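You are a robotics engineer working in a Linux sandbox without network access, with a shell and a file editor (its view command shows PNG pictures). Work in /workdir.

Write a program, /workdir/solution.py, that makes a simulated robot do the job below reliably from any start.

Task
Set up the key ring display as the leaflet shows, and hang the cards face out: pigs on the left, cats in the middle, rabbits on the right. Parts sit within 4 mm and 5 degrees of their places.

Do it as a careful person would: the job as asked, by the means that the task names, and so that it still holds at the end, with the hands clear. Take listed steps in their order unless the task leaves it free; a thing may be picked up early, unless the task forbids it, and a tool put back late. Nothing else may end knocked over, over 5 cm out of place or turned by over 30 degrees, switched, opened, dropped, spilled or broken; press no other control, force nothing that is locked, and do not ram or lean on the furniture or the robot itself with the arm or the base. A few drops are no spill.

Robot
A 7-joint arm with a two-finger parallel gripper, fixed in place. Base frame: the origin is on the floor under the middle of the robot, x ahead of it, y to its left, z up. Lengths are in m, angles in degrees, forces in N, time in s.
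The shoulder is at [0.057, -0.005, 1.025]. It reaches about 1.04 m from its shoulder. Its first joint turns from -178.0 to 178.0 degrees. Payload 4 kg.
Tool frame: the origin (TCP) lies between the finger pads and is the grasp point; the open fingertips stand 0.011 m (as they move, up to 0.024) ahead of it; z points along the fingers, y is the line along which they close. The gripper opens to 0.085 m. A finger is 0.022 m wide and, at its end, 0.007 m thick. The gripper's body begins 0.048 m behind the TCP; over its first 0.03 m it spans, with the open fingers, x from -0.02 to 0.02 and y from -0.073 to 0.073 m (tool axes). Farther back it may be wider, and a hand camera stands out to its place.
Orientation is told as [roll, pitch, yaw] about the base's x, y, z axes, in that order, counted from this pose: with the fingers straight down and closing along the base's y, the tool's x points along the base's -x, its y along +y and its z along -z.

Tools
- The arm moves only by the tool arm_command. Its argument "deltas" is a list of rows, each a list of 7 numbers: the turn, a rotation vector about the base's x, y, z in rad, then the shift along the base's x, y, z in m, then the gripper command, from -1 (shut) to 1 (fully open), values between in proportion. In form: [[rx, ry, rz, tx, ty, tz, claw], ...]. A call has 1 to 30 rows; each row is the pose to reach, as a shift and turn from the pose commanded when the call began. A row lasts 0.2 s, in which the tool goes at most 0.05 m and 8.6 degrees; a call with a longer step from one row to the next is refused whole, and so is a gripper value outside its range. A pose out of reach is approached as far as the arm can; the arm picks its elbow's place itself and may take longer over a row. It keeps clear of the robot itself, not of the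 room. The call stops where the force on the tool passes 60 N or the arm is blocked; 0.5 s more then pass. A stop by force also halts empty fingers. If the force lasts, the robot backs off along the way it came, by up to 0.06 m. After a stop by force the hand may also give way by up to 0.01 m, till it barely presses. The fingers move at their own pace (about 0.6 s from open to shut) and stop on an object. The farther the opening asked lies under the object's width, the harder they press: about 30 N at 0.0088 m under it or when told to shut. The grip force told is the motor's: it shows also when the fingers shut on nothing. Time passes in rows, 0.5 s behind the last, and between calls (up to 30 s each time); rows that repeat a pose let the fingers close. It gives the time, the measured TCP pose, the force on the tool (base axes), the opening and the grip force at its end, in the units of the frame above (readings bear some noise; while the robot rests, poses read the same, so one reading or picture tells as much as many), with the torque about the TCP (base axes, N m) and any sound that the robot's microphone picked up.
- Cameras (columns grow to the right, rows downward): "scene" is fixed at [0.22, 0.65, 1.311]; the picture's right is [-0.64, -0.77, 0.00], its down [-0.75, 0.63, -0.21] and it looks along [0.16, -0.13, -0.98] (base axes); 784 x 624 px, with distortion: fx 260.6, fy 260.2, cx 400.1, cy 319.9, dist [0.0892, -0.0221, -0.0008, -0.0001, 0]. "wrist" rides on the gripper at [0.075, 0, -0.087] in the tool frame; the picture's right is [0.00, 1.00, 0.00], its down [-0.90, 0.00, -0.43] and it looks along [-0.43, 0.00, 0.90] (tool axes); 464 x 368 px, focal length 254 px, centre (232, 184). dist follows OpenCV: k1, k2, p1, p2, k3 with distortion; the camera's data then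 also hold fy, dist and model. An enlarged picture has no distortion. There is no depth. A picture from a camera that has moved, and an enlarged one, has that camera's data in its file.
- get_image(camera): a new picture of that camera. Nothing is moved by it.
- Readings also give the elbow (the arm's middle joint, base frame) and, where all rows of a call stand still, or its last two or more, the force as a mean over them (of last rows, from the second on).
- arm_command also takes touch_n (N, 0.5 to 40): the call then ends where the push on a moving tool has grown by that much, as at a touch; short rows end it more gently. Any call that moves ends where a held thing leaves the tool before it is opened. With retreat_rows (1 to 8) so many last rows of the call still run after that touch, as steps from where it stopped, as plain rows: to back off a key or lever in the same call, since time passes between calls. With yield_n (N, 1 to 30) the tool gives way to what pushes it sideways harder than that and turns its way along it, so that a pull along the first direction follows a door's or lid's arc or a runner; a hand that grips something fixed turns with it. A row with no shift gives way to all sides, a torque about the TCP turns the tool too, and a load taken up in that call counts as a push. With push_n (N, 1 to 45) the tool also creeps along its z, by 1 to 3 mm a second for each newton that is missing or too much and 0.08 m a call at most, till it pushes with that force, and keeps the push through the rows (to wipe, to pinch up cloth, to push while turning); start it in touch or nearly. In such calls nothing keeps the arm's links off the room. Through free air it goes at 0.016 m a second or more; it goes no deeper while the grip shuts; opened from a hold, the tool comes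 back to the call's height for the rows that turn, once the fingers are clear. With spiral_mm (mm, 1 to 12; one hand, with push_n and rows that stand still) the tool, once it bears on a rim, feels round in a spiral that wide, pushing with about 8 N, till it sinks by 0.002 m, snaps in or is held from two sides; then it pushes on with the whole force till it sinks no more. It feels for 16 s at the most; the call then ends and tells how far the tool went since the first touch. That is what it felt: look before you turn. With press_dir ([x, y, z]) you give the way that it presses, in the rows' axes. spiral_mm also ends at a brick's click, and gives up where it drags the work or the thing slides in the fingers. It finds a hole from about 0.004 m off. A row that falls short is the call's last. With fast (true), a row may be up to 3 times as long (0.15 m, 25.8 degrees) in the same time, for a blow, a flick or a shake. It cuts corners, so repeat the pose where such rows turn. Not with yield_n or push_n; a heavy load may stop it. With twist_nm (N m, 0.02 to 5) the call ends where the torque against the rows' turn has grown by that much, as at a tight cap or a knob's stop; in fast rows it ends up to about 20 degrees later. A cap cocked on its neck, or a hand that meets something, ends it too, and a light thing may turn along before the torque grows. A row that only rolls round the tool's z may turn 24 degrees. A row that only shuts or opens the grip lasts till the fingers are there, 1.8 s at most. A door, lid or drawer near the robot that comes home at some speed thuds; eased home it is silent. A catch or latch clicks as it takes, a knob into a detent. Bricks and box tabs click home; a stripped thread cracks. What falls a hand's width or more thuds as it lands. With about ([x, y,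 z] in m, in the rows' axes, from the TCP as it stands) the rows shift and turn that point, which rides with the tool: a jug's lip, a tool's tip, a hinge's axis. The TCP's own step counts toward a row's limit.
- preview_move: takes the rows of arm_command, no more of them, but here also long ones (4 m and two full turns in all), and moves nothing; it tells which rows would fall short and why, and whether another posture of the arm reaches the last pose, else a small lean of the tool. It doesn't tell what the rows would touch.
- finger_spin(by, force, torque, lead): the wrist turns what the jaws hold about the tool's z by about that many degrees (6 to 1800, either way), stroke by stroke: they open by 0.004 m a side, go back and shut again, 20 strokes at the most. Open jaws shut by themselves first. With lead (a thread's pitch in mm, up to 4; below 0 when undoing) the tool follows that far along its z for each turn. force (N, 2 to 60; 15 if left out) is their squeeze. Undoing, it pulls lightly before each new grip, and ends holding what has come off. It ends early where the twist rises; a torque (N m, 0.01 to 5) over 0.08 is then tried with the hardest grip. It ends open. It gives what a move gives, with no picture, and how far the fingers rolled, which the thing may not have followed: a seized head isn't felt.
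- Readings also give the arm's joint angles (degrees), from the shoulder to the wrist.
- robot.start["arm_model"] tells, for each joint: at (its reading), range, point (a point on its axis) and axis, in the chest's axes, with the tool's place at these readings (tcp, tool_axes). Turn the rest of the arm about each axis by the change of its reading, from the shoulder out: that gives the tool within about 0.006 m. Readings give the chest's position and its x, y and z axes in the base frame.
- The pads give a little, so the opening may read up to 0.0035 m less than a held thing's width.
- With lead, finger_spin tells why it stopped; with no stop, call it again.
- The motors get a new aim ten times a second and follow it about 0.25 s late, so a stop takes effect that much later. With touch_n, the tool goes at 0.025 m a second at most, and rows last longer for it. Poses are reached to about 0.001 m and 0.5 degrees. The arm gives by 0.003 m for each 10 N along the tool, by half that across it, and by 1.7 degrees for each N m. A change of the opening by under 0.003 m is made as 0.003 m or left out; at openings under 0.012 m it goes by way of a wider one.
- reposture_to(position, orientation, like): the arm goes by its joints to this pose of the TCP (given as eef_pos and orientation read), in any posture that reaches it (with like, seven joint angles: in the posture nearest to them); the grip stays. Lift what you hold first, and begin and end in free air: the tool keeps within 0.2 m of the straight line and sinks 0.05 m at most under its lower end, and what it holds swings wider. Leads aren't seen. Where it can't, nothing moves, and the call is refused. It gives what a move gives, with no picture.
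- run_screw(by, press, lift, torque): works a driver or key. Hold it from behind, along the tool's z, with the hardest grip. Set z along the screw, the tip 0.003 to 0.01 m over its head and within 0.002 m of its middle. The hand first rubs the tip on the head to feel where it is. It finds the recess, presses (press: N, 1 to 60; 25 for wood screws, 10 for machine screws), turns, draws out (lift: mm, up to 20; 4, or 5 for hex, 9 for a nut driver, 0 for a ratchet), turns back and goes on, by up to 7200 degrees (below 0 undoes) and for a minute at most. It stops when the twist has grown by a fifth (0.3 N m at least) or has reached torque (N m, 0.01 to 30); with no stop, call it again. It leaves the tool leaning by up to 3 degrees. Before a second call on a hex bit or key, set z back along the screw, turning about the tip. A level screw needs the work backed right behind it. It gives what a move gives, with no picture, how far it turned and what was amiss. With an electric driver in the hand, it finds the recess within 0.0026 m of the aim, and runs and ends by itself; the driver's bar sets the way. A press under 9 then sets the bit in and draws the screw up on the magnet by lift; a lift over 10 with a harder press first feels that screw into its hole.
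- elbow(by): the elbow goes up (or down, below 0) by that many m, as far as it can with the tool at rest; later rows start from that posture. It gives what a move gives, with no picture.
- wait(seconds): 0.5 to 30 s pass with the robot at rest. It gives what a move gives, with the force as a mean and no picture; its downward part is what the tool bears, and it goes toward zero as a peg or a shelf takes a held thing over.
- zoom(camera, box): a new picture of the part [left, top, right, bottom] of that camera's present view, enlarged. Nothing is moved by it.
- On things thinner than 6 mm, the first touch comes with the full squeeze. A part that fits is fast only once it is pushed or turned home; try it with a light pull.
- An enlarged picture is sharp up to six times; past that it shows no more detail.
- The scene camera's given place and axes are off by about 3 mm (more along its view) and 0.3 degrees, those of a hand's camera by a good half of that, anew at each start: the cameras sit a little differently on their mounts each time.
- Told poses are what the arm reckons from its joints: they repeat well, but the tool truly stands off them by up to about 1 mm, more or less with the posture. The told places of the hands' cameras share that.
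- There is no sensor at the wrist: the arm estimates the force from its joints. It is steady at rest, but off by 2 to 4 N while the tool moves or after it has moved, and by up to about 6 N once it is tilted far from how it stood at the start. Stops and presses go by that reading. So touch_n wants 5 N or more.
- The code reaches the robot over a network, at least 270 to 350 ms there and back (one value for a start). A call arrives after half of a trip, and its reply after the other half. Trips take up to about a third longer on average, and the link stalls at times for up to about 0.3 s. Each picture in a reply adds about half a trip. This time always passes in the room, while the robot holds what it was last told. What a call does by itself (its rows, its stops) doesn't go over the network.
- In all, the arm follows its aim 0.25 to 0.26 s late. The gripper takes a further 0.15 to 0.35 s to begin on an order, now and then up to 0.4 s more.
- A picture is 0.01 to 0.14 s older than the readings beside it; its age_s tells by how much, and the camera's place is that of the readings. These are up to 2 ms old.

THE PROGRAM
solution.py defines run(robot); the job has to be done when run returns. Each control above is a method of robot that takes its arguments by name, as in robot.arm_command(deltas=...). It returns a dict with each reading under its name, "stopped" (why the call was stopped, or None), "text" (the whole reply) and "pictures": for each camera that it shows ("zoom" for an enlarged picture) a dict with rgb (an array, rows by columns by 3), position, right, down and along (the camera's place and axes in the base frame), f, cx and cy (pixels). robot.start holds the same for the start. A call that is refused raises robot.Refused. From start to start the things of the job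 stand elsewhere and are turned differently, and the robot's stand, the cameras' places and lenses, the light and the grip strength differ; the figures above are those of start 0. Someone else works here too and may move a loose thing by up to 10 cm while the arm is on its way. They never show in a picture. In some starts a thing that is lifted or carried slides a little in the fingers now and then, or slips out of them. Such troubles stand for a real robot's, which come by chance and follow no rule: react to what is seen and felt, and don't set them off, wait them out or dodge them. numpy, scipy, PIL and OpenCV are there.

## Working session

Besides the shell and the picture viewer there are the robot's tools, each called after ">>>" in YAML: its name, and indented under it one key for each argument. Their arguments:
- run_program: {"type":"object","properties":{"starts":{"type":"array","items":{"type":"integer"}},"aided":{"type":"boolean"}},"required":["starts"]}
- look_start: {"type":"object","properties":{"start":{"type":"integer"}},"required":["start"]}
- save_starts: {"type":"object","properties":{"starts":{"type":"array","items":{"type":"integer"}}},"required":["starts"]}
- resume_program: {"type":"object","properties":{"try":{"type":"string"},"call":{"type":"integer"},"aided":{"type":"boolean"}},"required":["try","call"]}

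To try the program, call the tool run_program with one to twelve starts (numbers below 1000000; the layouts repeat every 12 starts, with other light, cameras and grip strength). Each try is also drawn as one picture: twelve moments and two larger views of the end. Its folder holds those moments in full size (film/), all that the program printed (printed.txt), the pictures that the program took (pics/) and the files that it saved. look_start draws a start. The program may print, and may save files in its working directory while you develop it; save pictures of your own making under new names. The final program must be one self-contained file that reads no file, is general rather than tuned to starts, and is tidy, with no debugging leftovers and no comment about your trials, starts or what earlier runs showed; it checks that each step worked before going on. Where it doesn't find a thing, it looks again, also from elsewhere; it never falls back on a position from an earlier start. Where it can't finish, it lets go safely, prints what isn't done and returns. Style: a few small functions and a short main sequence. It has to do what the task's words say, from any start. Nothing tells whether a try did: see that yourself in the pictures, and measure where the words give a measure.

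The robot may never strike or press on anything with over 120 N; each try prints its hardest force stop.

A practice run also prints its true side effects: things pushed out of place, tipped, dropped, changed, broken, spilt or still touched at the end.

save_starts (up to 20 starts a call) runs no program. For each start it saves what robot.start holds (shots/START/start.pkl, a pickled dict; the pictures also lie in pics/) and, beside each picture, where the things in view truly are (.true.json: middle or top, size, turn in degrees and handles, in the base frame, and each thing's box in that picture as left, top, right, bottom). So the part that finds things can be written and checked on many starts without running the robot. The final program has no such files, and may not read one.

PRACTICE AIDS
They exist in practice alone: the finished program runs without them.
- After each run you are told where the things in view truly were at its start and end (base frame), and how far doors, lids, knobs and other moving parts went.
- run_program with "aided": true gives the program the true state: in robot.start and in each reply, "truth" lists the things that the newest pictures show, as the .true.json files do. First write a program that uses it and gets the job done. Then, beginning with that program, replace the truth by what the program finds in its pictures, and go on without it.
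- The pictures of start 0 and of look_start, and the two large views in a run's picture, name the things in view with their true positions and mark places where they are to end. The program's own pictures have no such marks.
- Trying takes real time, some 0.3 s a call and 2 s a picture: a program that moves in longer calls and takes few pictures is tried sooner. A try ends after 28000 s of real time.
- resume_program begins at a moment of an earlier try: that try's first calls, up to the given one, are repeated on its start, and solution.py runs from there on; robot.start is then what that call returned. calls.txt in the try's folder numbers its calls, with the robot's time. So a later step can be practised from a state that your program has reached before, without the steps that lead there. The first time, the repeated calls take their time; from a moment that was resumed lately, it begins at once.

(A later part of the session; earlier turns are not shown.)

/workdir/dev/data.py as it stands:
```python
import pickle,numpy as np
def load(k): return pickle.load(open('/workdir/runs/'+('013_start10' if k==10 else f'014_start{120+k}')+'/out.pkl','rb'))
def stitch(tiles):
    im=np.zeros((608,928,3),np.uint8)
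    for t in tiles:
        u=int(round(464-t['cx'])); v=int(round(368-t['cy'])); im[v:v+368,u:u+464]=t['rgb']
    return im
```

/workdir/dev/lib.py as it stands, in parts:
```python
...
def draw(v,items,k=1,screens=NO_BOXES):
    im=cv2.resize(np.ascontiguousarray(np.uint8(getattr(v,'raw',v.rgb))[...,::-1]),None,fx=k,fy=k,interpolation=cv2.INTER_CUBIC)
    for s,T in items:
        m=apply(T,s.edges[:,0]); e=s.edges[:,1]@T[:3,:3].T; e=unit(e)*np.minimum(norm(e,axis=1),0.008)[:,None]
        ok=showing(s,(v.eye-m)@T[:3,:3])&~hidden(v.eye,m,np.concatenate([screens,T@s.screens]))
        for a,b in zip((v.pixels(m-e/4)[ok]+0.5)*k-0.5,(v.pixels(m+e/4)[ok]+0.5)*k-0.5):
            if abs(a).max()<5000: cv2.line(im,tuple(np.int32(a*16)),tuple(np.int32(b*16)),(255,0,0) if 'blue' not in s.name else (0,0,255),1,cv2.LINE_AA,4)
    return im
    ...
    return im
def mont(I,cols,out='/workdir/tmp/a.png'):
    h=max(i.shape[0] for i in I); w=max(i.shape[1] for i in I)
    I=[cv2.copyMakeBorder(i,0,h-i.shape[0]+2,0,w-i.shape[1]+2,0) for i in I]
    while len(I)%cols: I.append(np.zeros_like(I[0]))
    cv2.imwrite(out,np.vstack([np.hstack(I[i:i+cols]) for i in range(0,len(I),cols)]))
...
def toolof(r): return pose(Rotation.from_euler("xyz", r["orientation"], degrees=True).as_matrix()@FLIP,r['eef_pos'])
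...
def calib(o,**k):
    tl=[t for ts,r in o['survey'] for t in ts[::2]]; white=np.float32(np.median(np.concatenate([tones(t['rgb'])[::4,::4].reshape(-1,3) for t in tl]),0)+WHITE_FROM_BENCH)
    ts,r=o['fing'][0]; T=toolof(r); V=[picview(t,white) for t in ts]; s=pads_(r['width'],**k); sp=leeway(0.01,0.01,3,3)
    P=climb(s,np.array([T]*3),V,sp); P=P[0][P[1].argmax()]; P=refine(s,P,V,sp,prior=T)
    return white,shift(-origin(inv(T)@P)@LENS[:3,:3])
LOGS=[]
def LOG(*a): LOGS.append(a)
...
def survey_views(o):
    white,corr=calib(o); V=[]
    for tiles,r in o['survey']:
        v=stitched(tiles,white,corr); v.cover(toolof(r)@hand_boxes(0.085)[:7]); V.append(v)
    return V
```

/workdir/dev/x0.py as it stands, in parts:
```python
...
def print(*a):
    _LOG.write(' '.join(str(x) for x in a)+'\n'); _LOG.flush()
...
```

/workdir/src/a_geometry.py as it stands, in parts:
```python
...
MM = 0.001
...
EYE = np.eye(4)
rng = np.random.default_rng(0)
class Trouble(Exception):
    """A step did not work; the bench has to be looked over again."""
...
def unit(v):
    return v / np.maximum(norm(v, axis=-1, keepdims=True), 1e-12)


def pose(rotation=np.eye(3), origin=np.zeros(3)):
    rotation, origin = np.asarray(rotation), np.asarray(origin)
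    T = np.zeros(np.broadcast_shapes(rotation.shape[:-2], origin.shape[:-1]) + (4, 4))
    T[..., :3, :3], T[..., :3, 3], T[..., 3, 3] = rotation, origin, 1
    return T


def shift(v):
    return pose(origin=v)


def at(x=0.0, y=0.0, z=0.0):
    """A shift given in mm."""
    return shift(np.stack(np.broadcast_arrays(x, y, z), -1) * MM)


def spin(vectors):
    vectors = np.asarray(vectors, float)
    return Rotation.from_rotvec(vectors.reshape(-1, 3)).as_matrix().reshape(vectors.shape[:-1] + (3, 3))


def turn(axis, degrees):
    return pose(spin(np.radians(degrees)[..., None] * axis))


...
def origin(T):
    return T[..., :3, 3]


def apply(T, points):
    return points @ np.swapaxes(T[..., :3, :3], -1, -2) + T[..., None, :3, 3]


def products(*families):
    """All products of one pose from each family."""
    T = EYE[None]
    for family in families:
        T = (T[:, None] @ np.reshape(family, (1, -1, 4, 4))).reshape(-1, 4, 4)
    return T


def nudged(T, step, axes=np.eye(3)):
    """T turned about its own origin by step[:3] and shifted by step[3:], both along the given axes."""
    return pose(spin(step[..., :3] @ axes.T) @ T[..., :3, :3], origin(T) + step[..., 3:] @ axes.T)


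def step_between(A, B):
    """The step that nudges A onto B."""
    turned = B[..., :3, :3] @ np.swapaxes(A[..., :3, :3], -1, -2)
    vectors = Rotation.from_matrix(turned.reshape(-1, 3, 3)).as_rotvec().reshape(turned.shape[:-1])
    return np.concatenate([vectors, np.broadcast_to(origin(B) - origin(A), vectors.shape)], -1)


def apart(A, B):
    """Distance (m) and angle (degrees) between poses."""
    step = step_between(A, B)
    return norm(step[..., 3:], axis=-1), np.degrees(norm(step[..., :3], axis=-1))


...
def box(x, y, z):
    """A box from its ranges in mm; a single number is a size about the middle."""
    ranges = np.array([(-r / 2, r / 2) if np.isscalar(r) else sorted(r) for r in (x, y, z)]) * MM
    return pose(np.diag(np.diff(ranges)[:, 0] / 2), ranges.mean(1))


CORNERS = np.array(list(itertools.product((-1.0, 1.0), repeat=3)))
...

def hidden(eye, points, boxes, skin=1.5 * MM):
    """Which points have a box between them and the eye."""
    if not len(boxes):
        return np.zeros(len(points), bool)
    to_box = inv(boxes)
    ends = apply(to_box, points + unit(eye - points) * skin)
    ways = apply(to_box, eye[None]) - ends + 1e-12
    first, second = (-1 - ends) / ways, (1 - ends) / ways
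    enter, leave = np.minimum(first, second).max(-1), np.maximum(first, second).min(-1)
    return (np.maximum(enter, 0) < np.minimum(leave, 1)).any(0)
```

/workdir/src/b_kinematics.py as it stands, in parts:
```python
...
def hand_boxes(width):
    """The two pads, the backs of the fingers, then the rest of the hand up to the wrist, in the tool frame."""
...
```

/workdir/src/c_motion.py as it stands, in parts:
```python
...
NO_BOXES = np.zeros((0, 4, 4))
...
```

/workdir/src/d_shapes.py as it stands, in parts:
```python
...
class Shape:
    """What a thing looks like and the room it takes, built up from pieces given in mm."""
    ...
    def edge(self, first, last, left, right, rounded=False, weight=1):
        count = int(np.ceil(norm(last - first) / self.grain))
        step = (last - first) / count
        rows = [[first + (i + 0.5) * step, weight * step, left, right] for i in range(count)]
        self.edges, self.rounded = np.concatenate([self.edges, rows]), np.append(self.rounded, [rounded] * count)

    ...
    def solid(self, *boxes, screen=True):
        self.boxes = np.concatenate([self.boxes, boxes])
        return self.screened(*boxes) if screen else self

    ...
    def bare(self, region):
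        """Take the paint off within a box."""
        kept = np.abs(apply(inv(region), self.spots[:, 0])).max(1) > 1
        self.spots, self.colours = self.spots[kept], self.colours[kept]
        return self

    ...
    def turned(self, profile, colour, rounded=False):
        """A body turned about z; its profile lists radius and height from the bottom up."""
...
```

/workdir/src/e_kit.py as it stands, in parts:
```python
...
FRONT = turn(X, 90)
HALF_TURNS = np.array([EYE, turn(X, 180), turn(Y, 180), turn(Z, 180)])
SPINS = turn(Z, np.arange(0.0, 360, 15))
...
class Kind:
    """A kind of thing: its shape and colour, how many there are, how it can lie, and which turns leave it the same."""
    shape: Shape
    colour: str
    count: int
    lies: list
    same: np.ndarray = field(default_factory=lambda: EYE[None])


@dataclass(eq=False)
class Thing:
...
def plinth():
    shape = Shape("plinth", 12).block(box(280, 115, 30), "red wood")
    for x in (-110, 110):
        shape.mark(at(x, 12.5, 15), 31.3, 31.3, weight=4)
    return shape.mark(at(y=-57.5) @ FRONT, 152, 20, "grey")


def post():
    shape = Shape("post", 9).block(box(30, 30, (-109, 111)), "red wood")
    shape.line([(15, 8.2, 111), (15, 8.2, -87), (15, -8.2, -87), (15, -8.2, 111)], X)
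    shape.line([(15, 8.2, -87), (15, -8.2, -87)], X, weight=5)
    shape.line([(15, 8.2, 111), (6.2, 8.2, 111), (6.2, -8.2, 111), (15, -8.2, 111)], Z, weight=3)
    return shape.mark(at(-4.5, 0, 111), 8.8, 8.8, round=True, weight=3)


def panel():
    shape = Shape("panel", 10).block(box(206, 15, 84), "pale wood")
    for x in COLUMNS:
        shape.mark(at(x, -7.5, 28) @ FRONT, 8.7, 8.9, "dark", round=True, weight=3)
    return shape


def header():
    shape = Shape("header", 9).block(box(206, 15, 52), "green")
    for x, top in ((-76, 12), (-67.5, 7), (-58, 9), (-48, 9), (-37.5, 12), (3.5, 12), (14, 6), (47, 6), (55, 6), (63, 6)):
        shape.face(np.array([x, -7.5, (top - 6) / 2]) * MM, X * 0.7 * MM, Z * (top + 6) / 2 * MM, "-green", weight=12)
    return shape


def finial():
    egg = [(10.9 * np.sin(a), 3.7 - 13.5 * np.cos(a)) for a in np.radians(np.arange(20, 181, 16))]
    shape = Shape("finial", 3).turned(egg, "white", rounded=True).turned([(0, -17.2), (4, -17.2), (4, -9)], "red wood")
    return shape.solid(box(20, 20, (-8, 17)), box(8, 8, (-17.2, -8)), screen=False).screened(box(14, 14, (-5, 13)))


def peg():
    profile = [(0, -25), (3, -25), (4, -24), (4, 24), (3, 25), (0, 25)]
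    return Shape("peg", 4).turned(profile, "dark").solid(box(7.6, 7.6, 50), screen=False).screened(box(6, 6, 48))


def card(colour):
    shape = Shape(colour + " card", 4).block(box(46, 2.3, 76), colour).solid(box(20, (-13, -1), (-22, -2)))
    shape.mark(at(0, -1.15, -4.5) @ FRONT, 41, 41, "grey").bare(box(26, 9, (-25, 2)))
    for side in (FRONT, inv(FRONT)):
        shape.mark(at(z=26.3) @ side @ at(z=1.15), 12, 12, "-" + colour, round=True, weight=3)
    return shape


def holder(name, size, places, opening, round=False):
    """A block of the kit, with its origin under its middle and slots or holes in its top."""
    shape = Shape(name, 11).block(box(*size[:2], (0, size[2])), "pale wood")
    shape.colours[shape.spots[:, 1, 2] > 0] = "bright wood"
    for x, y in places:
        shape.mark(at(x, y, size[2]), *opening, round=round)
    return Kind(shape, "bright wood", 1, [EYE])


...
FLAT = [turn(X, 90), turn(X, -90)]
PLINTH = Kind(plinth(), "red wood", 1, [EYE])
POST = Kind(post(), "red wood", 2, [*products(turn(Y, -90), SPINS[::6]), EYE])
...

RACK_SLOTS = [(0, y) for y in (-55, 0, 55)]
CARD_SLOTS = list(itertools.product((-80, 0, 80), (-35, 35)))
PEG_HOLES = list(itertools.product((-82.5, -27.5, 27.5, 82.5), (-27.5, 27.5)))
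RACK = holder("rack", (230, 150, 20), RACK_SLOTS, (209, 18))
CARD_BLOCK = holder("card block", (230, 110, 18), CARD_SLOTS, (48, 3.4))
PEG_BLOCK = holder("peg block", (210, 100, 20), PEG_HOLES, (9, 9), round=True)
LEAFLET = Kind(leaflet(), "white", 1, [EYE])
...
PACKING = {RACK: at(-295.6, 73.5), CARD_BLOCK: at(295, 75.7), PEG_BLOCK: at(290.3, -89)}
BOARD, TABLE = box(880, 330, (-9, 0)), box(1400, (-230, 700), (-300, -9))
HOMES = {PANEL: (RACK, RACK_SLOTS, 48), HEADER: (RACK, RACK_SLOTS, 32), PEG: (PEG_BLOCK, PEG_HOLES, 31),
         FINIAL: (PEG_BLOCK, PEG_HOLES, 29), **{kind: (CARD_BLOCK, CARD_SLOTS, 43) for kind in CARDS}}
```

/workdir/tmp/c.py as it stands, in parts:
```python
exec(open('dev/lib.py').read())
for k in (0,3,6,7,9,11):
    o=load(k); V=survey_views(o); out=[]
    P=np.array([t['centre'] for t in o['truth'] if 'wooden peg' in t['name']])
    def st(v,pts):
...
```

```bash
cd /workdir && export OMP_NUM_THREADS=1 OPENBLAS_NUM_THREADS=1 && python - <<'E'
import re
def sub(f,a,b,n=1):
    s=open(f).read(); assert a in s,(f,a); open(f,'w').write(s.replace(a,b,n))
s=open('src/a_geometry.py').read()
i=s.index('def hidden(')
s=s[:i]+'''def entering(eye, ways, boxes):
    """After how many times its length each way from the eye first enters a box; inf where it misses all."""
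    to_box = inv(boxes)
    start = np.float32(to_box[:, :3] @ np.append(eye, 1))[..., None]
    ways = np.float32(to_box[:, :3, :3]) @ np.float32(ways.T) + np.float32(1e-12)
    first, second = (-1 - start) / ways, (1 - start) / ways
    enter, leave = np.minimum(first, second).max(1), np.maximum(first, second).min(1)
    return np.where((enter > 0) & (enter < leave), enter, np.inf).min(0, initial=np.inf)


def hidden(eye, points, boxes):
    """Which points have a box between them and the eye."""
    return entering(eye, points - eye, boxes) < 1 - 1.5 * MM / norm(points - eye, axis=1)


'''
open('src/a_geometry.py','w').write(s)
E
cat > src/f_vision.py <<'E'
# ---------------------------------------------------------------- seeing

# Ranges of hue (degrees), saturation and lightness, on log scales in which the bench top is the reference.
ANY = (-999, 999)
COLOURS = {
    "pink": [(-18, 45), (0.17, 2), ANY], "yellow": [(-105, -68), (0.46, 3), (-1.2, 2)],
    "blue": [(115, 170), (0.17, 2), ANY], "green": [(-185, -135), (0.15, 2), ANY],
    "white": [ANY, (-1, 0.15), (-0.25, 2)], "grey": [ANY, (-1, 0.24), (-1.2, 2)], "dark": [ANY, ANY, (-5, -0.45)],
    "red wood": [(-50.5, -25), (0.17, 0.7), ANY], "dark wood": [(-57, -10), (0.35, 2), (-5, -0.3)],
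    "pale wood": [(-100, -56), (0.14, 0.55), (-0.6, 2)], "bright wood": [(-100, -56), (0.14, 0.45), (0.24, 2)]}
SOFTNESS = (3, 0.04, 0.1)
WHITE_FROM_BENCH = np.array([-0.19, 0.28, 0], np.float32)


def tones(rgb):
    """Red and blue against green, and lightness, on log scales."""
    logs = np.log(cv2.GaussianBlur(np.float32(rgb), (0, 0), 0.8) + 6)
    return cv2.transform(logs, np.float32([[1, -1, 0], [0, -1, 1], [0.5, 0.5, 0]]))


class View:
    """A picture without distortion, its camera, what is known to stand in it, and maps of its edges and colours."""

    def __init__(self, rgb, camera, f, centre, white):
        self.rgb, self.camera, self.f, self.centre = cv2.GaussianBlur(np.float32(rgb), (0, 0), 0.7), camera, f, centre
        self.eye, self.size = origin(camera), np.array(rgb.shape[1::-1])
        red, blue, light = cv2.split(tones(rgb) - white)
        self.features, self.maps = (np.degrees(np.arctan2(blue, red)), np.hypot(red, blue), light), {}
        self.depth = np.zeros(light.shape, np.float32)
        self.screen(NO_BOXES)

    def pixels(self, points):
        local = (points - self.eye) @ self.camera[:3, :3]
        return local[..., :2] / np.maximum(local[..., 2:], 0.02) * self.f + self.centre

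    def rays(self, pixels):
        return np.append((pixels - self.centre) / self.f, np.ones((len(pixels), 1)), 1) @ self.camera[:3, :3].T

    def screen(self, boxes, afresh=True):
        """Take what lies behind these boxes as out of sight."""
        if afresh:
            self.depth[4:-4, 4:-4] = np.inf
        for body, corners in zip(boxes, self.pixels(apply(boxes, CORNERS))):
            (left, top), (right, bottom) = np.clip([corners.min(0), corners.max(0) + 1], 0, self.size).astype(int)
            part = self.depth[top:bottom, left:right]
            rays = self.rays(np.mgrid[top:bottom, left:right][::-1].reshape(2, -1).T)
            np.minimum(part, entering(self.eye, rays, body[None]).reshape(part.shape) + 2 * MM, part)

    def spend(self, colour, boxes):
        """Take this colour within the outlines of these boxes as accounted for."""
        spent = np.zeros(self.depth.shape, np.uint8)
        for corners in self.pixels(apply(boxes, CORNERS)):
            cv2.fillConvexPoly(spent, cv2.convexHull(np.int32(corners.round())), 1)
        self.map(colour)[cv2.dilate(spent, np.ones((5, 5))) > 0] = -0.2
        self.maps = {key: found for key, found in self.maps.items() if key[0] != colour or not key[1]}

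    def edge_map(self):
        """Edge strength from 0 to 1, as a complex number at twice the angle across the edge."""
        level = cv2.blur(self.rgb.mean(2), (7, 7))[..., None] + 40
        gx, gy = (cv2.Sobel(self.rgb, -1, *order, scale=0.125) / level for order in ((1, 0), (0, 1)))
        doubled = ((gx + 1j * gy) ** 2).sum(2)
        return doubled / (np.abs(doubled) + 0.05 ** 2)

    def colour_map(self, colour):
        """From 1, where the colour is, down to -0.6."""
        inside = [np.minimum(feature - low, high - feature) / soft
                  for feature, (low, high), soft in zip(self.features, COLOURS[colour], SOFTNESS)]
        return np.clip(np.min(inside, 0), -0.6, 1)

    def map(self, name, blur=0):
        if (name, blur) not in self.maps and blur:
            sharp = self.map(name)
            planes = sharp.view(np.float32).reshape(*sharp.shape, -1)
            self.maps[name, blur] = cv2.GaussianBlur(planes, (0, 0), blur).view(sharp.dtype).reshape(sharp.shape)
        elif (name, blur) not in self.maps:
            self.maps[name, blur] = self.edge_map() if name == "edges" else self.colour_map(name)
        return self.maps[name, blur]

    def project(self, poses, points):
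        """For the same points at many poses: pixels as complex numbers, their indices, and which are in sight."""
        cameras = np.float32((inv(self.camera) @ poses)[:, :3].transpose(1, 0, 2).reshape(-1, 4))
        x, y, z = (cameras @ np.float32(np.append(points, np.ones((len(points), 1)), 1).T)).reshape(3, len(poses), -1)
        scale = np.float32(self.f) / np.maximum(z, 0.02)
        u, v = x * scale + np.float32(self.centre[0]), y * scale + np.float32(self.centre[1])
        column, row = (np.clip(w + 0.5, 0, int(size) - 1).astype(np.intp) for w, size in zip((u, v), self.size))
        index = row * self.size[0] + column
        return u + 1j * v, index, (z > 0) & (z < self.depth.take(index))

    def sees(self, shape, T, points):
        """Which of these points of a shape at T are in sight."""
        return self.project(T[None], points)[2][0] & ~hidden(self.eye, apply(T, points), T @ shape.screens)


def showing(shape, eyes):
    """Which edges face each of these eyes, which are given in the shape's own axes."""
    left, right = (eyes @ shape.edges[:, k].T > (shape.edges[:, 0] * shape.edges[:, k]).sum(1) for k in (2, 3))
    return np.where(shape.rounded, left != right, left | right)


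def match(shape, poses, views, vague):
    """How well colours and edges of the shape agree with the views at each pose, for poses vague by so many m."""
    score = np.zeros(len(poses))
    area = norm(shape.spots[:, 1], axis=1).sum()
    outline = norm(shape.edges[:, 1], axis=1) @ np.where(shape.rounded, 0.12, 1)
    for view in views:
        near = view.project(poses, apply(shape.boxes[0], CORNERS))[2].any(1)
        if not near.any():
            continue
        T = poses[near]
        eyes = ((view.eye - origin(T))[:, None] @ T[:, :3, :3])[:, 0]
        distance = norm(eyes, axis=1)
        blur = 2 ** int(np.clip(np.round(np.log2(vague * view.f / np.median(distance))), 0, 4))
        _, index, seen = view.project(T, shape.spots[:, 0])
        seen = seen * np.maximum(eyes @ shape.spots[:, 1].T - (shape.spots[:, 0] * shape.spots[:, 1]).sum(1), 0)
        for colour in sorted(set(shape.colours)):
            these = shape.colours == colour
            found = (view.map(colour.lstrip("-"), blur // 2).take(index[:, these]) * seen[:, these]).sum(1)
            score[near] += found / distance / area * (-3 if colour[0] == "-" else 3)
        shown = showing(shape, eyes)
        rows = np.flatnonzero(shown.any(0))
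        middles, index, seen = view.project(T, shape.edges[rows, 0])
        along = view.project(T, shape.edges[rows, 0] + shape.edges[rows, 1] / 10)[0] - middles
        found = -(view.map("edges", blur).take(index) * along.conj() ** 2).real / (np.abs(along) + 1e-6)
        score[near] += (found * (seen & shown[:, rows])).sum(1) * distance / view.f * 25 * blur ** 0.6 / outline
    return score


def climb(shape, starts, views, spread, axes=np.eye(3), rounds=8, crowd=56):
    """From each start, the best matching pose within about spread (a step), by the cross-entropy method."""
    best, root = np.zeros((len(starts), 1, 6)), np.tile(np.eye(6), (len(starts), 1, 1))
    middle = best
    for vague in np.geomspace(max(spread[3:].max() / 2, 0.7 * MM), 0.5 * MM, rounds):
        steps = np.concatenate([best, middle + rng.normal(size=(len(starts), crowd, 6)) @ root], 1)
        poses = nudged(starts[:, None], steps * spread, axes)
        score = match(shape, poses.reshape(-1, 4, 4), views, vague).reshape(len(starts), -1) - 0.004 * (steps ** 2).sum(2)
        elite = np.take_along_axis(steps, np.argsort(-score)[:, :crowd // 7, None], 1)
        away, best, middle = elite - middle, elite[:, :1], elite.mean(1, keepdims=True)
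        scatter = 0.75 * np.swapaxes(away, 1, 2) @ away / away.shape[1] + 0.2 * np.swapaxes(root, 1, 2) @ root
        root = np.swapaxes(np.linalg.cholesky(scatter), 1, 2)
    return nudged(starts, best[:, 0] * spread, axes), score.max(1)


def edge_misses(shape, T, view, reach):
    """For the edges in sight: middles, directions across them in the picture, how far off the picture's nearest
    edge within reach (m) is, in pixels and in reaches, how strong that edge is, and their lengths in pixels."""
    shown = showing(shape, apply(inv(T), view.eye[None]))[0] & view.sees(shape, T, shape.edges[:, 0])
    middles, extents = apply(T, shape.edges[shown, 0]), shape.edges[shown, 1] @ T[:3, :3].T
    pixels = view.pixels(middles)
    along = (view.pixels(middles + extents / 10) - pixels) * 10
    across, reach = unit(along[:, ::-1] * [1, -1]), max(reach * view.f / norm(view.eye - origin(T)), 1.2)
    if not shown.any():
        return middles, across, *np.zeros((4, 0))
    offsets = np.arange(-np.ceil(1.5 * reach) - 1, np.ceil(1.5 * reach) + 1.1, 0.5)
    grid = np.float32(pixels[:, None] + across[:, None] * offsets[:, None])
    profile = sum(cv2.remap(view.rgb, grid + np.float32(k * unit(along)[:, None]), None, cv2.INTER_LINEAR,
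                            borderMode=cv2.BORDER_REPLICATE) for k in (-1.5, 0, 1.5)) / 3
    slope = norm(profile[:, 2:] - profile[:, :-2], axis=2)
    strength = 1 - 1 / (1 + (slope / (profile[:, 1:-1].mean(2) + 40) / 0.03) ** 2)
    before, here, after = slope[:, :-2], slope[:, 1:-1], slope[:, 2:]
    peaks = (here >= before) * (here > after) * strength[:, 1:-1]
    pick = np.arange(len(peaks)), (peaks * here ** 0.5 * np.exp(-(offsets[2:-2] / reach) ** 2)).argmax(1)
    fine = 0.25 * (after - before)[pick] / np.maximum((2 * here - before - after)[pick], 1e-6)
    off = offsets[2:-2][pick[1]] + np.clip(fine, -0.5, 0.5)
    return middles, across, off, off / reach, peaks[pick], norm(along, axis=1)


def refine(shape, T, prior, views, spread, axes=np.eye(3)):
    """T moved onto the edges in the views, and held near prior as far as spread says."""
    for reach in np.array([1.5, 1, 0.7, 0.5, 0.4, 0.4]) * MM:
        from_prior = (step_between(prior, T).reshape(2, 3) @ axes).ravel()
        rows, misses = [np.diag(1 / spread)], [-from_prior / spread]
        for view in views:
            middles, across, off, share, strength, length = edge_misses(shape, T, view, reach)
            moved = apply(nudged(T, np.eye(6) * 1e-5, axes) @ inv(T), middles)
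            slopes = ((view.pixels(moved) - view.pixels(middles)) * across).sum(2).T / 1e-5
            weight = np.sqrt(strength * np.minimum(length / 30, 1) / (1 + (share / 0.4) ** 2)) / 0.7
            rows.append(slopes * weight[:, None])
            misses.append(off * weight)
        T = nudged(T, np.linalg.lstsq(np.concatenate(rows), np.concatenate(misses), rcond=None)[0], axes)
    return T


def agreement(shape, T, views):
    """The shares of the edges and of the colours in sight that the views bear out, and how much is in sight."""
    edges, colours = np.full(2, 1e-9), np.full(2, 1e-12)
    for view in views:
        _, _, _, share, strength, length = edge_misses(shape, T, view, 0.6 * MM)
        edges += length @ (strength * np.exp(-share ** 2)), length.sum() + 1e-6
        seen = (unit(apply(inv(T), view.eye[None]) - shape.spots[:, 0]) * shape.spots[:, 1]).sum(1)
        seen = np.maximum(seen, 0) * view.sees(shape, T, shape.spots[:, 0])
        index = view.project(T[None], shape.spots[:, 0])[1][0]
        for colour in set(shape.colours):
            these = shape.colours == colour
            found = view.map(colour.lstrip("-")).take(index[these]) > 0
            colours += seen[these] @ (found != (colour[0] == "-")), seen[these].sum() + 1e-10
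    return edges[0] / edges[1], colours[0] / colours[1], colours[1] / norm(shape.spots[:, 1], axis=1).sum()


def leeway(tilt, yaw, across, up):
    """A spread: degrees about the level axes and the upright one, mm along them."""
    return np.concatenate([np.radians([tilt, tilt, yaw]), np.array([across, across, up]) * MM])


def fit(kind, starts, views, spread, axes=np.eye(3)):
    """The pose near one of the starts that matches the views best, or None if they don't bear it out."""
    starts = np.reshape(starts, (-1, 4, 4))
    found, score = climb(kind.shape, starts, views, spread, axes)
    found = np.array([refine(kind.shape, found[k], starts[k], views, spread, axes) for k in np.argsort(-score)[:4]])
    best = found[match(kind.shape, found, views, 0.5 * MM).argmax()]
    shares = agreement(kind.shape, best, views)
    LOG(kind.shape.name, np.array(shares), np.all(np.array(shares) > kind.least))
    return best if np.all(np.array(shares) > kind.least) else None


E
python - <<'E'
def sub(f,a,b,n=1):
    s=open(f).read(); assert a in s,(f,a); open(f,'w').write(s.replace(a,b,n))
sub('/workdir/src/e_kit.py','''    lies: list
    same: np.ndarray = field(default_factory=lambda: EYE[None])
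''','''    lies: list
    alike: np.ndarray = field(default_factory=lambda: EYE[None])
    same: np.ndarray = field(default_factory=lambda: EYE[None])
    least: tuple = (0.5, 0.6, 0.01)
''')
s=open('/workdir/src/e_kit.py').read()
i=s.index('PLINTH = Kind'); j=s.index('RACK_SLOTS =')
s=s[:i]+'''PLINTH = Kind(plinth(), "red wood", 1, [EYE], HALF_TURNS[::3], least=(0.55, 0.3, 0.01))
POST = Kind(post(), "red wood", 2, [turn(Y, -90), EYE], products(HALF_TURNS[:2], SPINS[::6]), least=(0.55, 0.3, 0.01))
PANEL = Kind(panel(), "pale wood", 2, [EYE, *FLAT], HALF_TURNS)
HEADER = Kind(header(), "green", 1, [EYE, turn(Y, 90), *FLAT], HALF_TURNS)
FINIAL = Kind(finial(), "white", 2, [EYE, turn(X, 70)], same=SPINS)
PEG = Kind(peg(), "dark wood", 6, [FRONT], same=products(HALF_TURNS[:2], SPINS), least=(0.55, 0.35, 0.01))
CARDS = [Kind(card(colour), colour, 2, FLAT * 2 + list(turn(X, np.array([30.0, 60, 120, -30, -60, -120]))), HALF_TURNS)
         for colour in ("pink", "yellow", "blue")]

'''+s[j:]
s=s.replace('''    return Shape("peg", 4).turned(profile, "dark").solid(''','''    return Shape("peg", 4).turned(profile, "dark wood").bare(box(9, 9, (24, 26))).solid(''')
s=s.replace('return Kind(shape, "bright wood", 1, [EYE])','return Kind(shape, "bright wood", 1, [EYE], least=(0.45, 0.3, 0.05))')
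open('/workdir/src/e_kit.py','w').write(s)
E
cat > src/g_bench.py <<'E'
# ---------------------------------------------------------------- finding things on the bench

WORK_AREA = box(1070, (-215, 340), 2000)


def lowest(shape, poses):
    """The height of the lowest corner at each pose."""
    return apply(poses[..., None, :, :] @ shape.boxes, CORNERS)[..., 2].min((-1, -2))


def within(region, points):
    return (np.abs(apply(inv(region), points)) < 1).all(-1)


def all_boxes(things, part="boxes"):
    return np.concatenate([NO_BOXES] + [getattr(thing, part) for thing in things])


def best_few(poses, scores, count):
    """The best poses that differ from each other."""
    poses, kept = poses[np.argsort(-scores)], []
    while len(poses) and len(kept) < count:
        kept.append(poses[0])
        distance, angle = apart(poses, poses[0])
        poses = poses[(distance > 0.015) | (angle > 25)]
    return np.array(kept)


def patches(view, colour, count):
    """Pixels drawn from the patches of a colour, most of them moved toward the middle of their patch."""
    mask = cv2.morphologyEx(np.uint8(view.map(colour, 2) > 0.2), cv2.MORPH_CLOSE, np.ones((9, 9)))
    _, labels, _, middles = cv2.connectedComponentsWithStats(mask * (view.depth > 0))
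    pixels = np.argwhere(labels)[rng.integers(np.count_nonzero(labels), size=count)] if labels.any() else np.zeros((0, 2), int)
    middles = middles[labels[tuple(pixels.T)]]
    return middles + (pixels[:, ::-1] - middles) * rng.uniform(0, 1, (len(pixels), 1)) ** 2


class Bench:
    """What is known of the bench: the frame of the kit's board, and the things on and around it."""

    def __init__(self, frame):
        self.frame, self.things = frame, []

    def all(self, kind):
        return [thing for thing in self.things if thing.kind is kind]

    def one(self, kind):
        if not self.all(kind):
            raise Trouble(f"the {kind.shape.name} is not to be seen")
        return self.all(kind)[0]

    def boxes(self, *without, part="boxes"):
        return all_boxes([thing for thing in self.things if thing not in without], part)

    def homes(self, kind):
        """The poses in which a kind of part is packed."""
        holder, poses = HOMES.get(kind, (None, NO_BOXES))
        return (self.one(holder).pose if holder else self.frame) @ poses

    def level(self, points):
        """The height of the board or the table under these points."""
        return self.frame[2, 3] - np.where(within(self.frame @ BOARD @ pose(np.diag([1, 1, 999])), points), 0, 9 * MM)

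    def guesses(self, kind, view, count=1500):
        """Poses in which a thing would lie where the view shows its colour."""
        rays = view.rays(patches(view, kind.colour, 3 * count))
        poses = turn(Z, rng.uniform(0, 360, len(rays))) @ np.array(kind.lies)[rng.integers(len(kind.lies), size=len(rays))]
        if kind in CARDS and len(poses):
            poses = pose(spin(rng.normal(size=(len(rays), 3)) * 0.15)) @ poses
        height = -lowest(kind.shape, poses)
        for _ in range(2):
            poses[:, :3, 3] = view.eye + rays * ((self.level(origin(poses)) + height - view.eye[2]) / rays[:, 2])[:, None]
        near = within(self.frame @ WORK_AREA, origin(poses))
        for sheet in self.all(LEAFLET):
            near &= ~within(sheet.pose @ box(440, (5, 400), 1000), origin(poses))
        return poses[near][:count]

    def search(self, kind, views):
        """Look all over the views for one more thing of a kind."""
        poses = np.concatenate([self.guesses(kind, view) for view in views])
        if not len(poses):
            return None
        tilt = 12 if kind in CARDS + [FINIAL] else 0.7
        poses = best_few(poses, match(kind.shape, poses, views, 4 * MM), 10)
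        poses = best_few(*climb(kind.shape, poses, views, leeway(tilt, 10, 10, 4)), 8 // len(kind.alike) if kind in CARDS else 1)
        return fit(kind, products(poses, kind.alike), views, leeway(tilt / 2, 3, 3, 2))

    def add(self, thing, views):
        self.things.append(thing)
        for view in views:
            view.screen(thing.screens, afresh=False)
            view.spend(thing.kind.colour, thing.boxes)

    def find(self, kind, starts, views, spread):
        """Add a thing of this kind at each of the starts where the views show one."""
        for start in starts:
            if len(self.all(kind)) < kind.count and agreement(kind.shape, start, views)[1] > 0.6 * kind.least[1]:
                found = fit(kind, [start] * 2, views, spread)
                if found is not None:
                    self.add(Thing(kind, found), views)


E
python - <<'E'
s=open('/workdir/src/e_kit.py').read()
i=s.index('HOMES = {')
s=s[:i]+'''HOMES = {POST: (None, at(-290, np.array([-62, -127]), 15) @ turn(Y, -90)),
         PANEL: (RACK, at(*np.transpose(RACK_SLOTS), 48)), HEADER: (RACK, at(*np.transpose(RACK_SLOTS), 32)),
         PEG: (PEG_BLOCK, at(*np.transpose(PEG_HOLES), 31)), FINIAL: (PEG_BLOCK, at(*np.transpose(PEG_HOLES), 29)),
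         **{kind: (CARD_BLOCK, at(*np.transpose(CARD_SLOTS), 43)) for kind in CARDS}}


'''
open('/workdir/src/e_kit.py','w').write(s)
s=open('/workdir/dev/lib.py').read()
s=s.replace("ok=showing(s,(v.eye-m)@T[:3,:3])&","ok=showing(s,apply(inv(T),v.eye[None]))[0]&").replace("P=refine(s,P,V,sp,prior=T)","P=refine(s,P,T,V,sp)").replace("v.cover(toolof(r)@hand_boxes(0.085)[:7])","v.screen(toolof(r)@hand_boxes(0.085)[:7])")
open('/workdir/dev/lib.py','w').write(s)
E
cat > tmp/s.py <<'E'
exec(open('dev/lib.py').read())
I=[]
for k in map(int,sys.argv[1:]):
    o=load(k); V=survey_views(o); t0=time.time()
    pegs=np.mean([t['centre'] for t in o['truth'] if 'wooden peg' in t['name']],0)
    F=shift(pegs-Z*0.031)@turn(Z,o['yaw'])@at(27.5)@inv(PACKING[PEG_BLOCK])
    B=Bench(F); LOGS.clear()
    for kind,T in PACKING.items():
        B.find(kind,[F@T],V,leeway(0.1,1,4,2))
    for kind in [PANEL,HEADER,POST,PEG,*CARDS,FINIAL]:
        B.find(kind,B.homes(kind),V,leeway(5 if kind in CARDS else 1,1,2,1))
    LOG('   time',round(time.time()-t0,1))
    for kind in [LEAFLET,PLINTH,HEADER,*CARDS,FINIAL,PANEL,POST,PEG]:
        t=time.time()
        for i in range(kind.count+1):
            if len(B.all(kind))<kind.count:
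                P=B.search(kind,V)
                if P is not None: B.add(Thing(kind,P),V)
        LOG('   time',round(time.time()-t,1))
    print('==',k,round(time.time()-t0,1),[(kd.shape.name,len(B.all(kd))) for kd in [LEAFLET,PLINTH,*CARDS,HEADER,PANEL,POST,FINIAL,PEG] if len(B.all(kd))<kd.count])
    print(' | '.join(' '.join(map(str,l)) for l in LOGS if len(sys.argv)<3 or (l[0][0]!=' ' and (not l[2] or l[1][0]<0.58))))
    pickle.dump(([(t.kind.shape.name,t.pose) for t in B.things],F),open(f'tmp/bench{k}.pkl','wb'))
    I+=[draw(V[i],[(t.kind.shape,t.pose) for t in B.things],1,B.boxes(part='screens'))[:500,a:b] for i,a,b in ((2,250,800),(0,0,600))]
    cv2.imwrite(f'tmp/sv{k}.png',np.hstack(I[-2:]))
cv2.imwrite('tmp/a.png',np.vstack([np.hstack(I[i:i+2]) for i in range(0,len(I),2)]))
E
time python tmp/s.py 1
```

```text
Traceback (most recent call last):
  File "/workdir/tmp/s.py", line 4, in <module>
    o=load(k); V=survey_views(o); t0=time.time()
                 ~~~~~~~~~~~~^^^
  File "<string>", line 57, in survey_views
  File "<string>", line 46, in calib
  File "/workdir/src/f_vision.py", line 135, in climb
    score = match(shape, poses.reshape(-1, 4, 4), views, vague).reshape(len(starts), -1) - 0.004 * (steps ** 2).sum(2)
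            ~~~~~^^^^^^^^^^^^^^^^^^^^^^^^^^^^^^^^^^^^^^^^^^^^^^
  File "/workdir/src/f_vision.py", line 106, in match
    near = view.project(poses, apply(shape.boxes[0], CORNERS))[2].any(1)
                                     ~~~~~~~~~~~^^^
IndexError: index 0 is out of bounds for axis 0 with size 0

real	0m0.797s
user	0m0.531s
sys	0m0.167s
```

View /workdir/tmp/a.png

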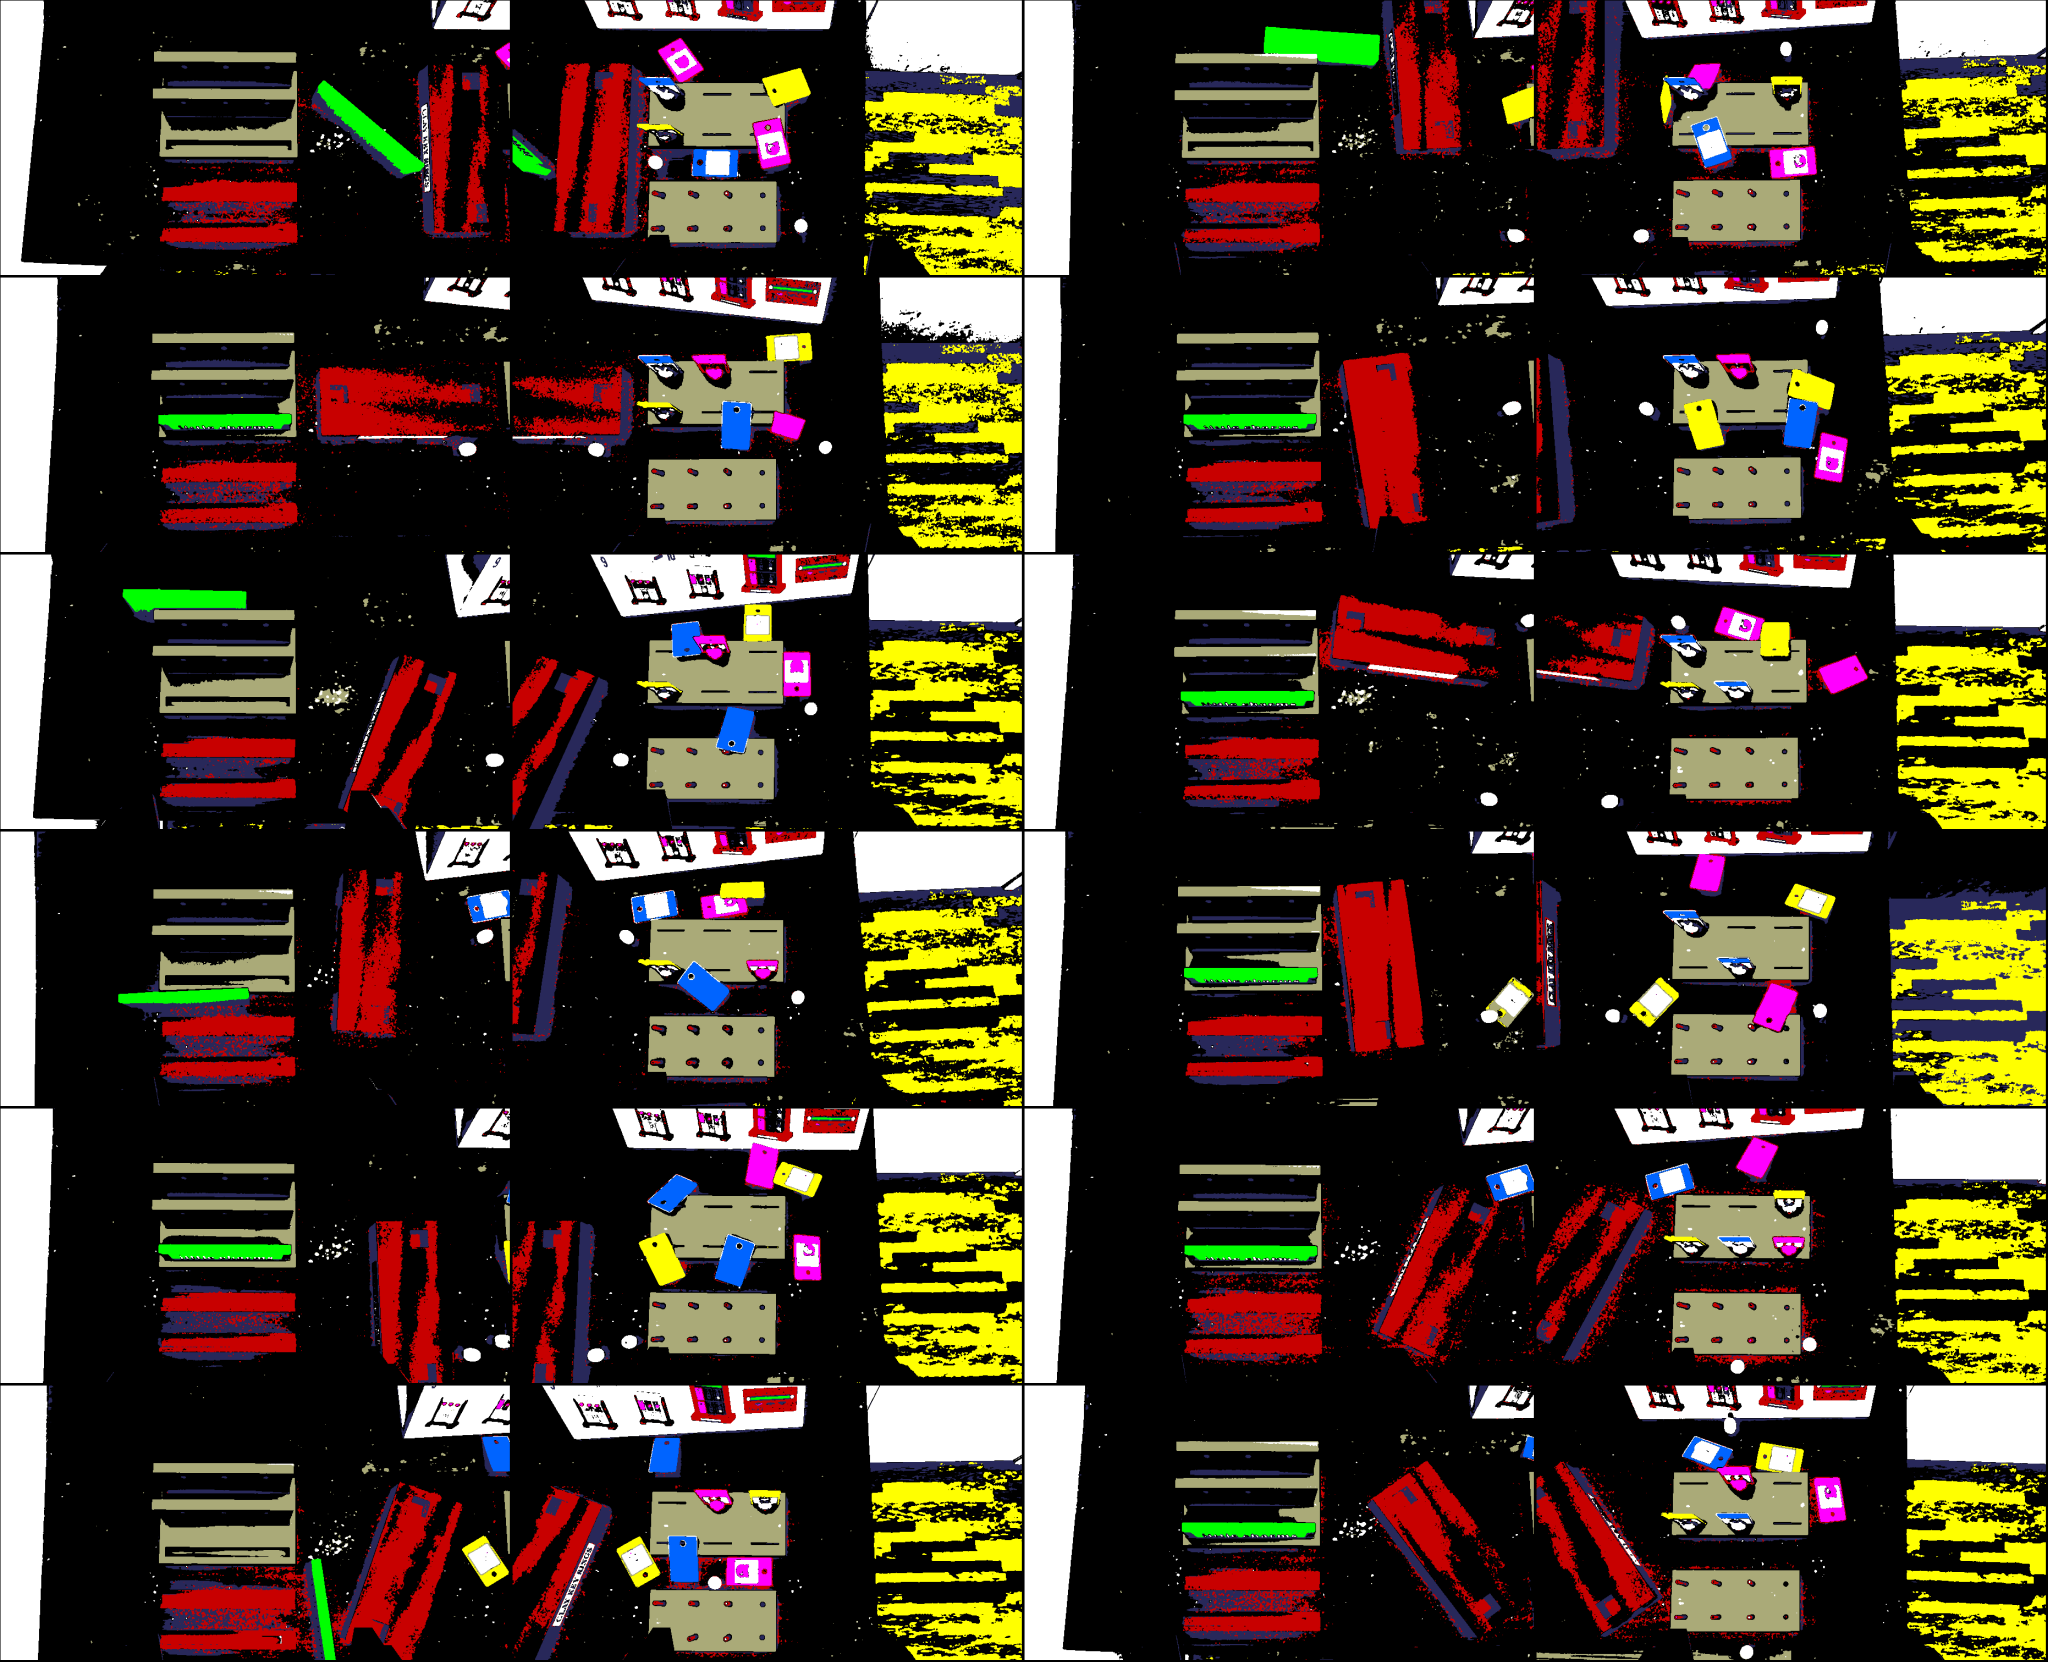

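```bash
cd /workdir && export OMP_NUM_THREADS=1 OPENBLAS_NUM_THREADS=1 && cat > dev/sub.py <<'E'
def sub(f,a,b,n=1):
    f='/workdir/'+f if '/' in f else __import__('glob').glob(f'/workdir/src/{f}_*.py')[0]
    s=open(f).read(); assert a in s,(f,a); open(f,'w').write(s.replace(a,b,n))
def cut(f,a,b,new):
    f='/workdir/'+f if '/' in f else __import__('glob').glob(f'/workdir/src/{f}_*.py')[0]
    s=open(f).read(); i=s.index(a); j=s.index(b,i) if b else len(s); open(f,'w').write(s[:i]+new+s[j:])
E
python - <<'E'
exec(open('dev/sub.py').read())
sub('f',"view.project(poses, apply(shape.boxes[0], CORNERS))[2].any(1)","view.project(poses, shape.spots[::len(shape.spots) // 20 + 1, 0])[2].any(1)")
E
time python tmp/s.py 1
```

```text
== 1 11.1 []
rack [0.58 0.4  0.64] True | card block [0.72 0.7  0.77] True | peg block [0.89 1.   0.73] True | panel [0.41 0.96 0.22] False | panel [0.75 0.99 0.28] True | panel [0.69 0.98 0.33] True | post [0.74 0.79 0.4 ] True | post [0.83 0.64 0.36] True | peg [0.79 0.66 0.15] True | peg [0.8  0.68 0.16] True | peg [0.79 0.69 0.15] True | peg [0.77 0.69 0.16] True | peg [0.81 0.67 0.15] True | peg [0.79 0.65 0.16] True | pink card [0.78 0.37 0.3 ] False | yellow card [0.84 0.76 0.29] True | blue card [0.75 0.77 0.29] True |    time 2.8 | leaflet [0.62 0.81 0.13] True |    time 1.2 | plinth [0.78 0.61 0.9 ] True |    time 1.1 | header [0.61 0.95 0.61] True |    time 0.4 | pink card [0.79 0.92 0.83] True | pink card [0.84 0.98 0.27] True |    time 1.5 | yellow card [0.63 0.97 0.59] True |    time 0.8 | blue card [0.56 0.46 0.11] False | blue card [0.89 0.99 0.83] True |    time 1.2 | finial [0.71 0.87 0.63] True | finial [0.76 0.96 0.38] True |    time 2.2 |    time 0.0 |    time 0.0 |    time 0.0
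real	0m12.547s
user	0m10.066s
sys	0m2.511s
```

```bash
cd /workdir && export OMP_NUM_THREADS=1 OPENBLAS_NUM_THREADS=1 && (python tmp/s.py 0 1 2 3 4 5 > tmp/o1 2>&1 & python tmp/s.py 6 7 8 9 10 11 > tmp/o2 2>&1; wait); cat tmp/o1 tmp/o2
```

```text
== 0 16.4 [('leaflet', 0), ('yellow card', 1), ('finial', 0)]
panel [0.42 0.99 0.22] False | pink card [0.8  0.43 0.29] False | leaflet [0.51 0.01 0.07] False | leaflet [0.56 0.07 0.06] False | yellow card [0.57 0.26 0.1 ] False | yellow card [0.58 0.04 0.1 ] False | finial [0.46 0.87 0.74] False | finial [0.39 0.87 0.78] False | finial [0.43 0.88 0.75] False
== 1 8.4 []
panel [0.43 0.99 0.27] False | pink card [0.78 0.37 0.3 ] False
Traceback (most recent call last):
  File "/workdir/tmp/s.py", line 11, in <module>
    B.find(kind,B.homes(kind),V,leeway(5 if kind in CARDS else 1,1,2,1))
                ~~~~~~~^^^^^^
  File "/workdir/src/g_bench.py", line 58, in homes
    return (self.one(holder).pose if holder else self.frame) @ poses
            ~~~~~~~~^^^^^^^^
  File "/workdir/src/g_bench.py", line 49, in one
    raise Trouble(f"the {kind.shape.name} is not to be seen")
Trouble: the rack is not to be seen
== 6 13.6 [('yellow card', 1)]
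rack [0.56 0.44 0.64] True | panel [0.44 0.99 0.22] False | pink card [0.51 0.89 0.6 ] True | yellow card [0.55 0.02 0.09] False | yellow card [0.51 0.01 0.1 ] False | blue card [0.55 0.95 1.03] True
Traceback (most recent call last):
  File "/workdir/tmp/s.py", line 11, in <module>
    B.find(kind,B.homes(kind),V,leeway(5 if kind in CARDS else 1,1,2,1))
                ~~~~~~~^^^^^^
  File "/workdir/src/g_bench.py", line 58, in homes
    return (self.one(holder).pose if holder else self.frame) @ poses
            ~~~~~~~~^^^^^^^^
  File "/workdir/src/g_bench.py", line 49, in one
    raise Trouble(f"the {kind.shape.name} is not to be seen")
Trouble: the rack is not to be seen
```

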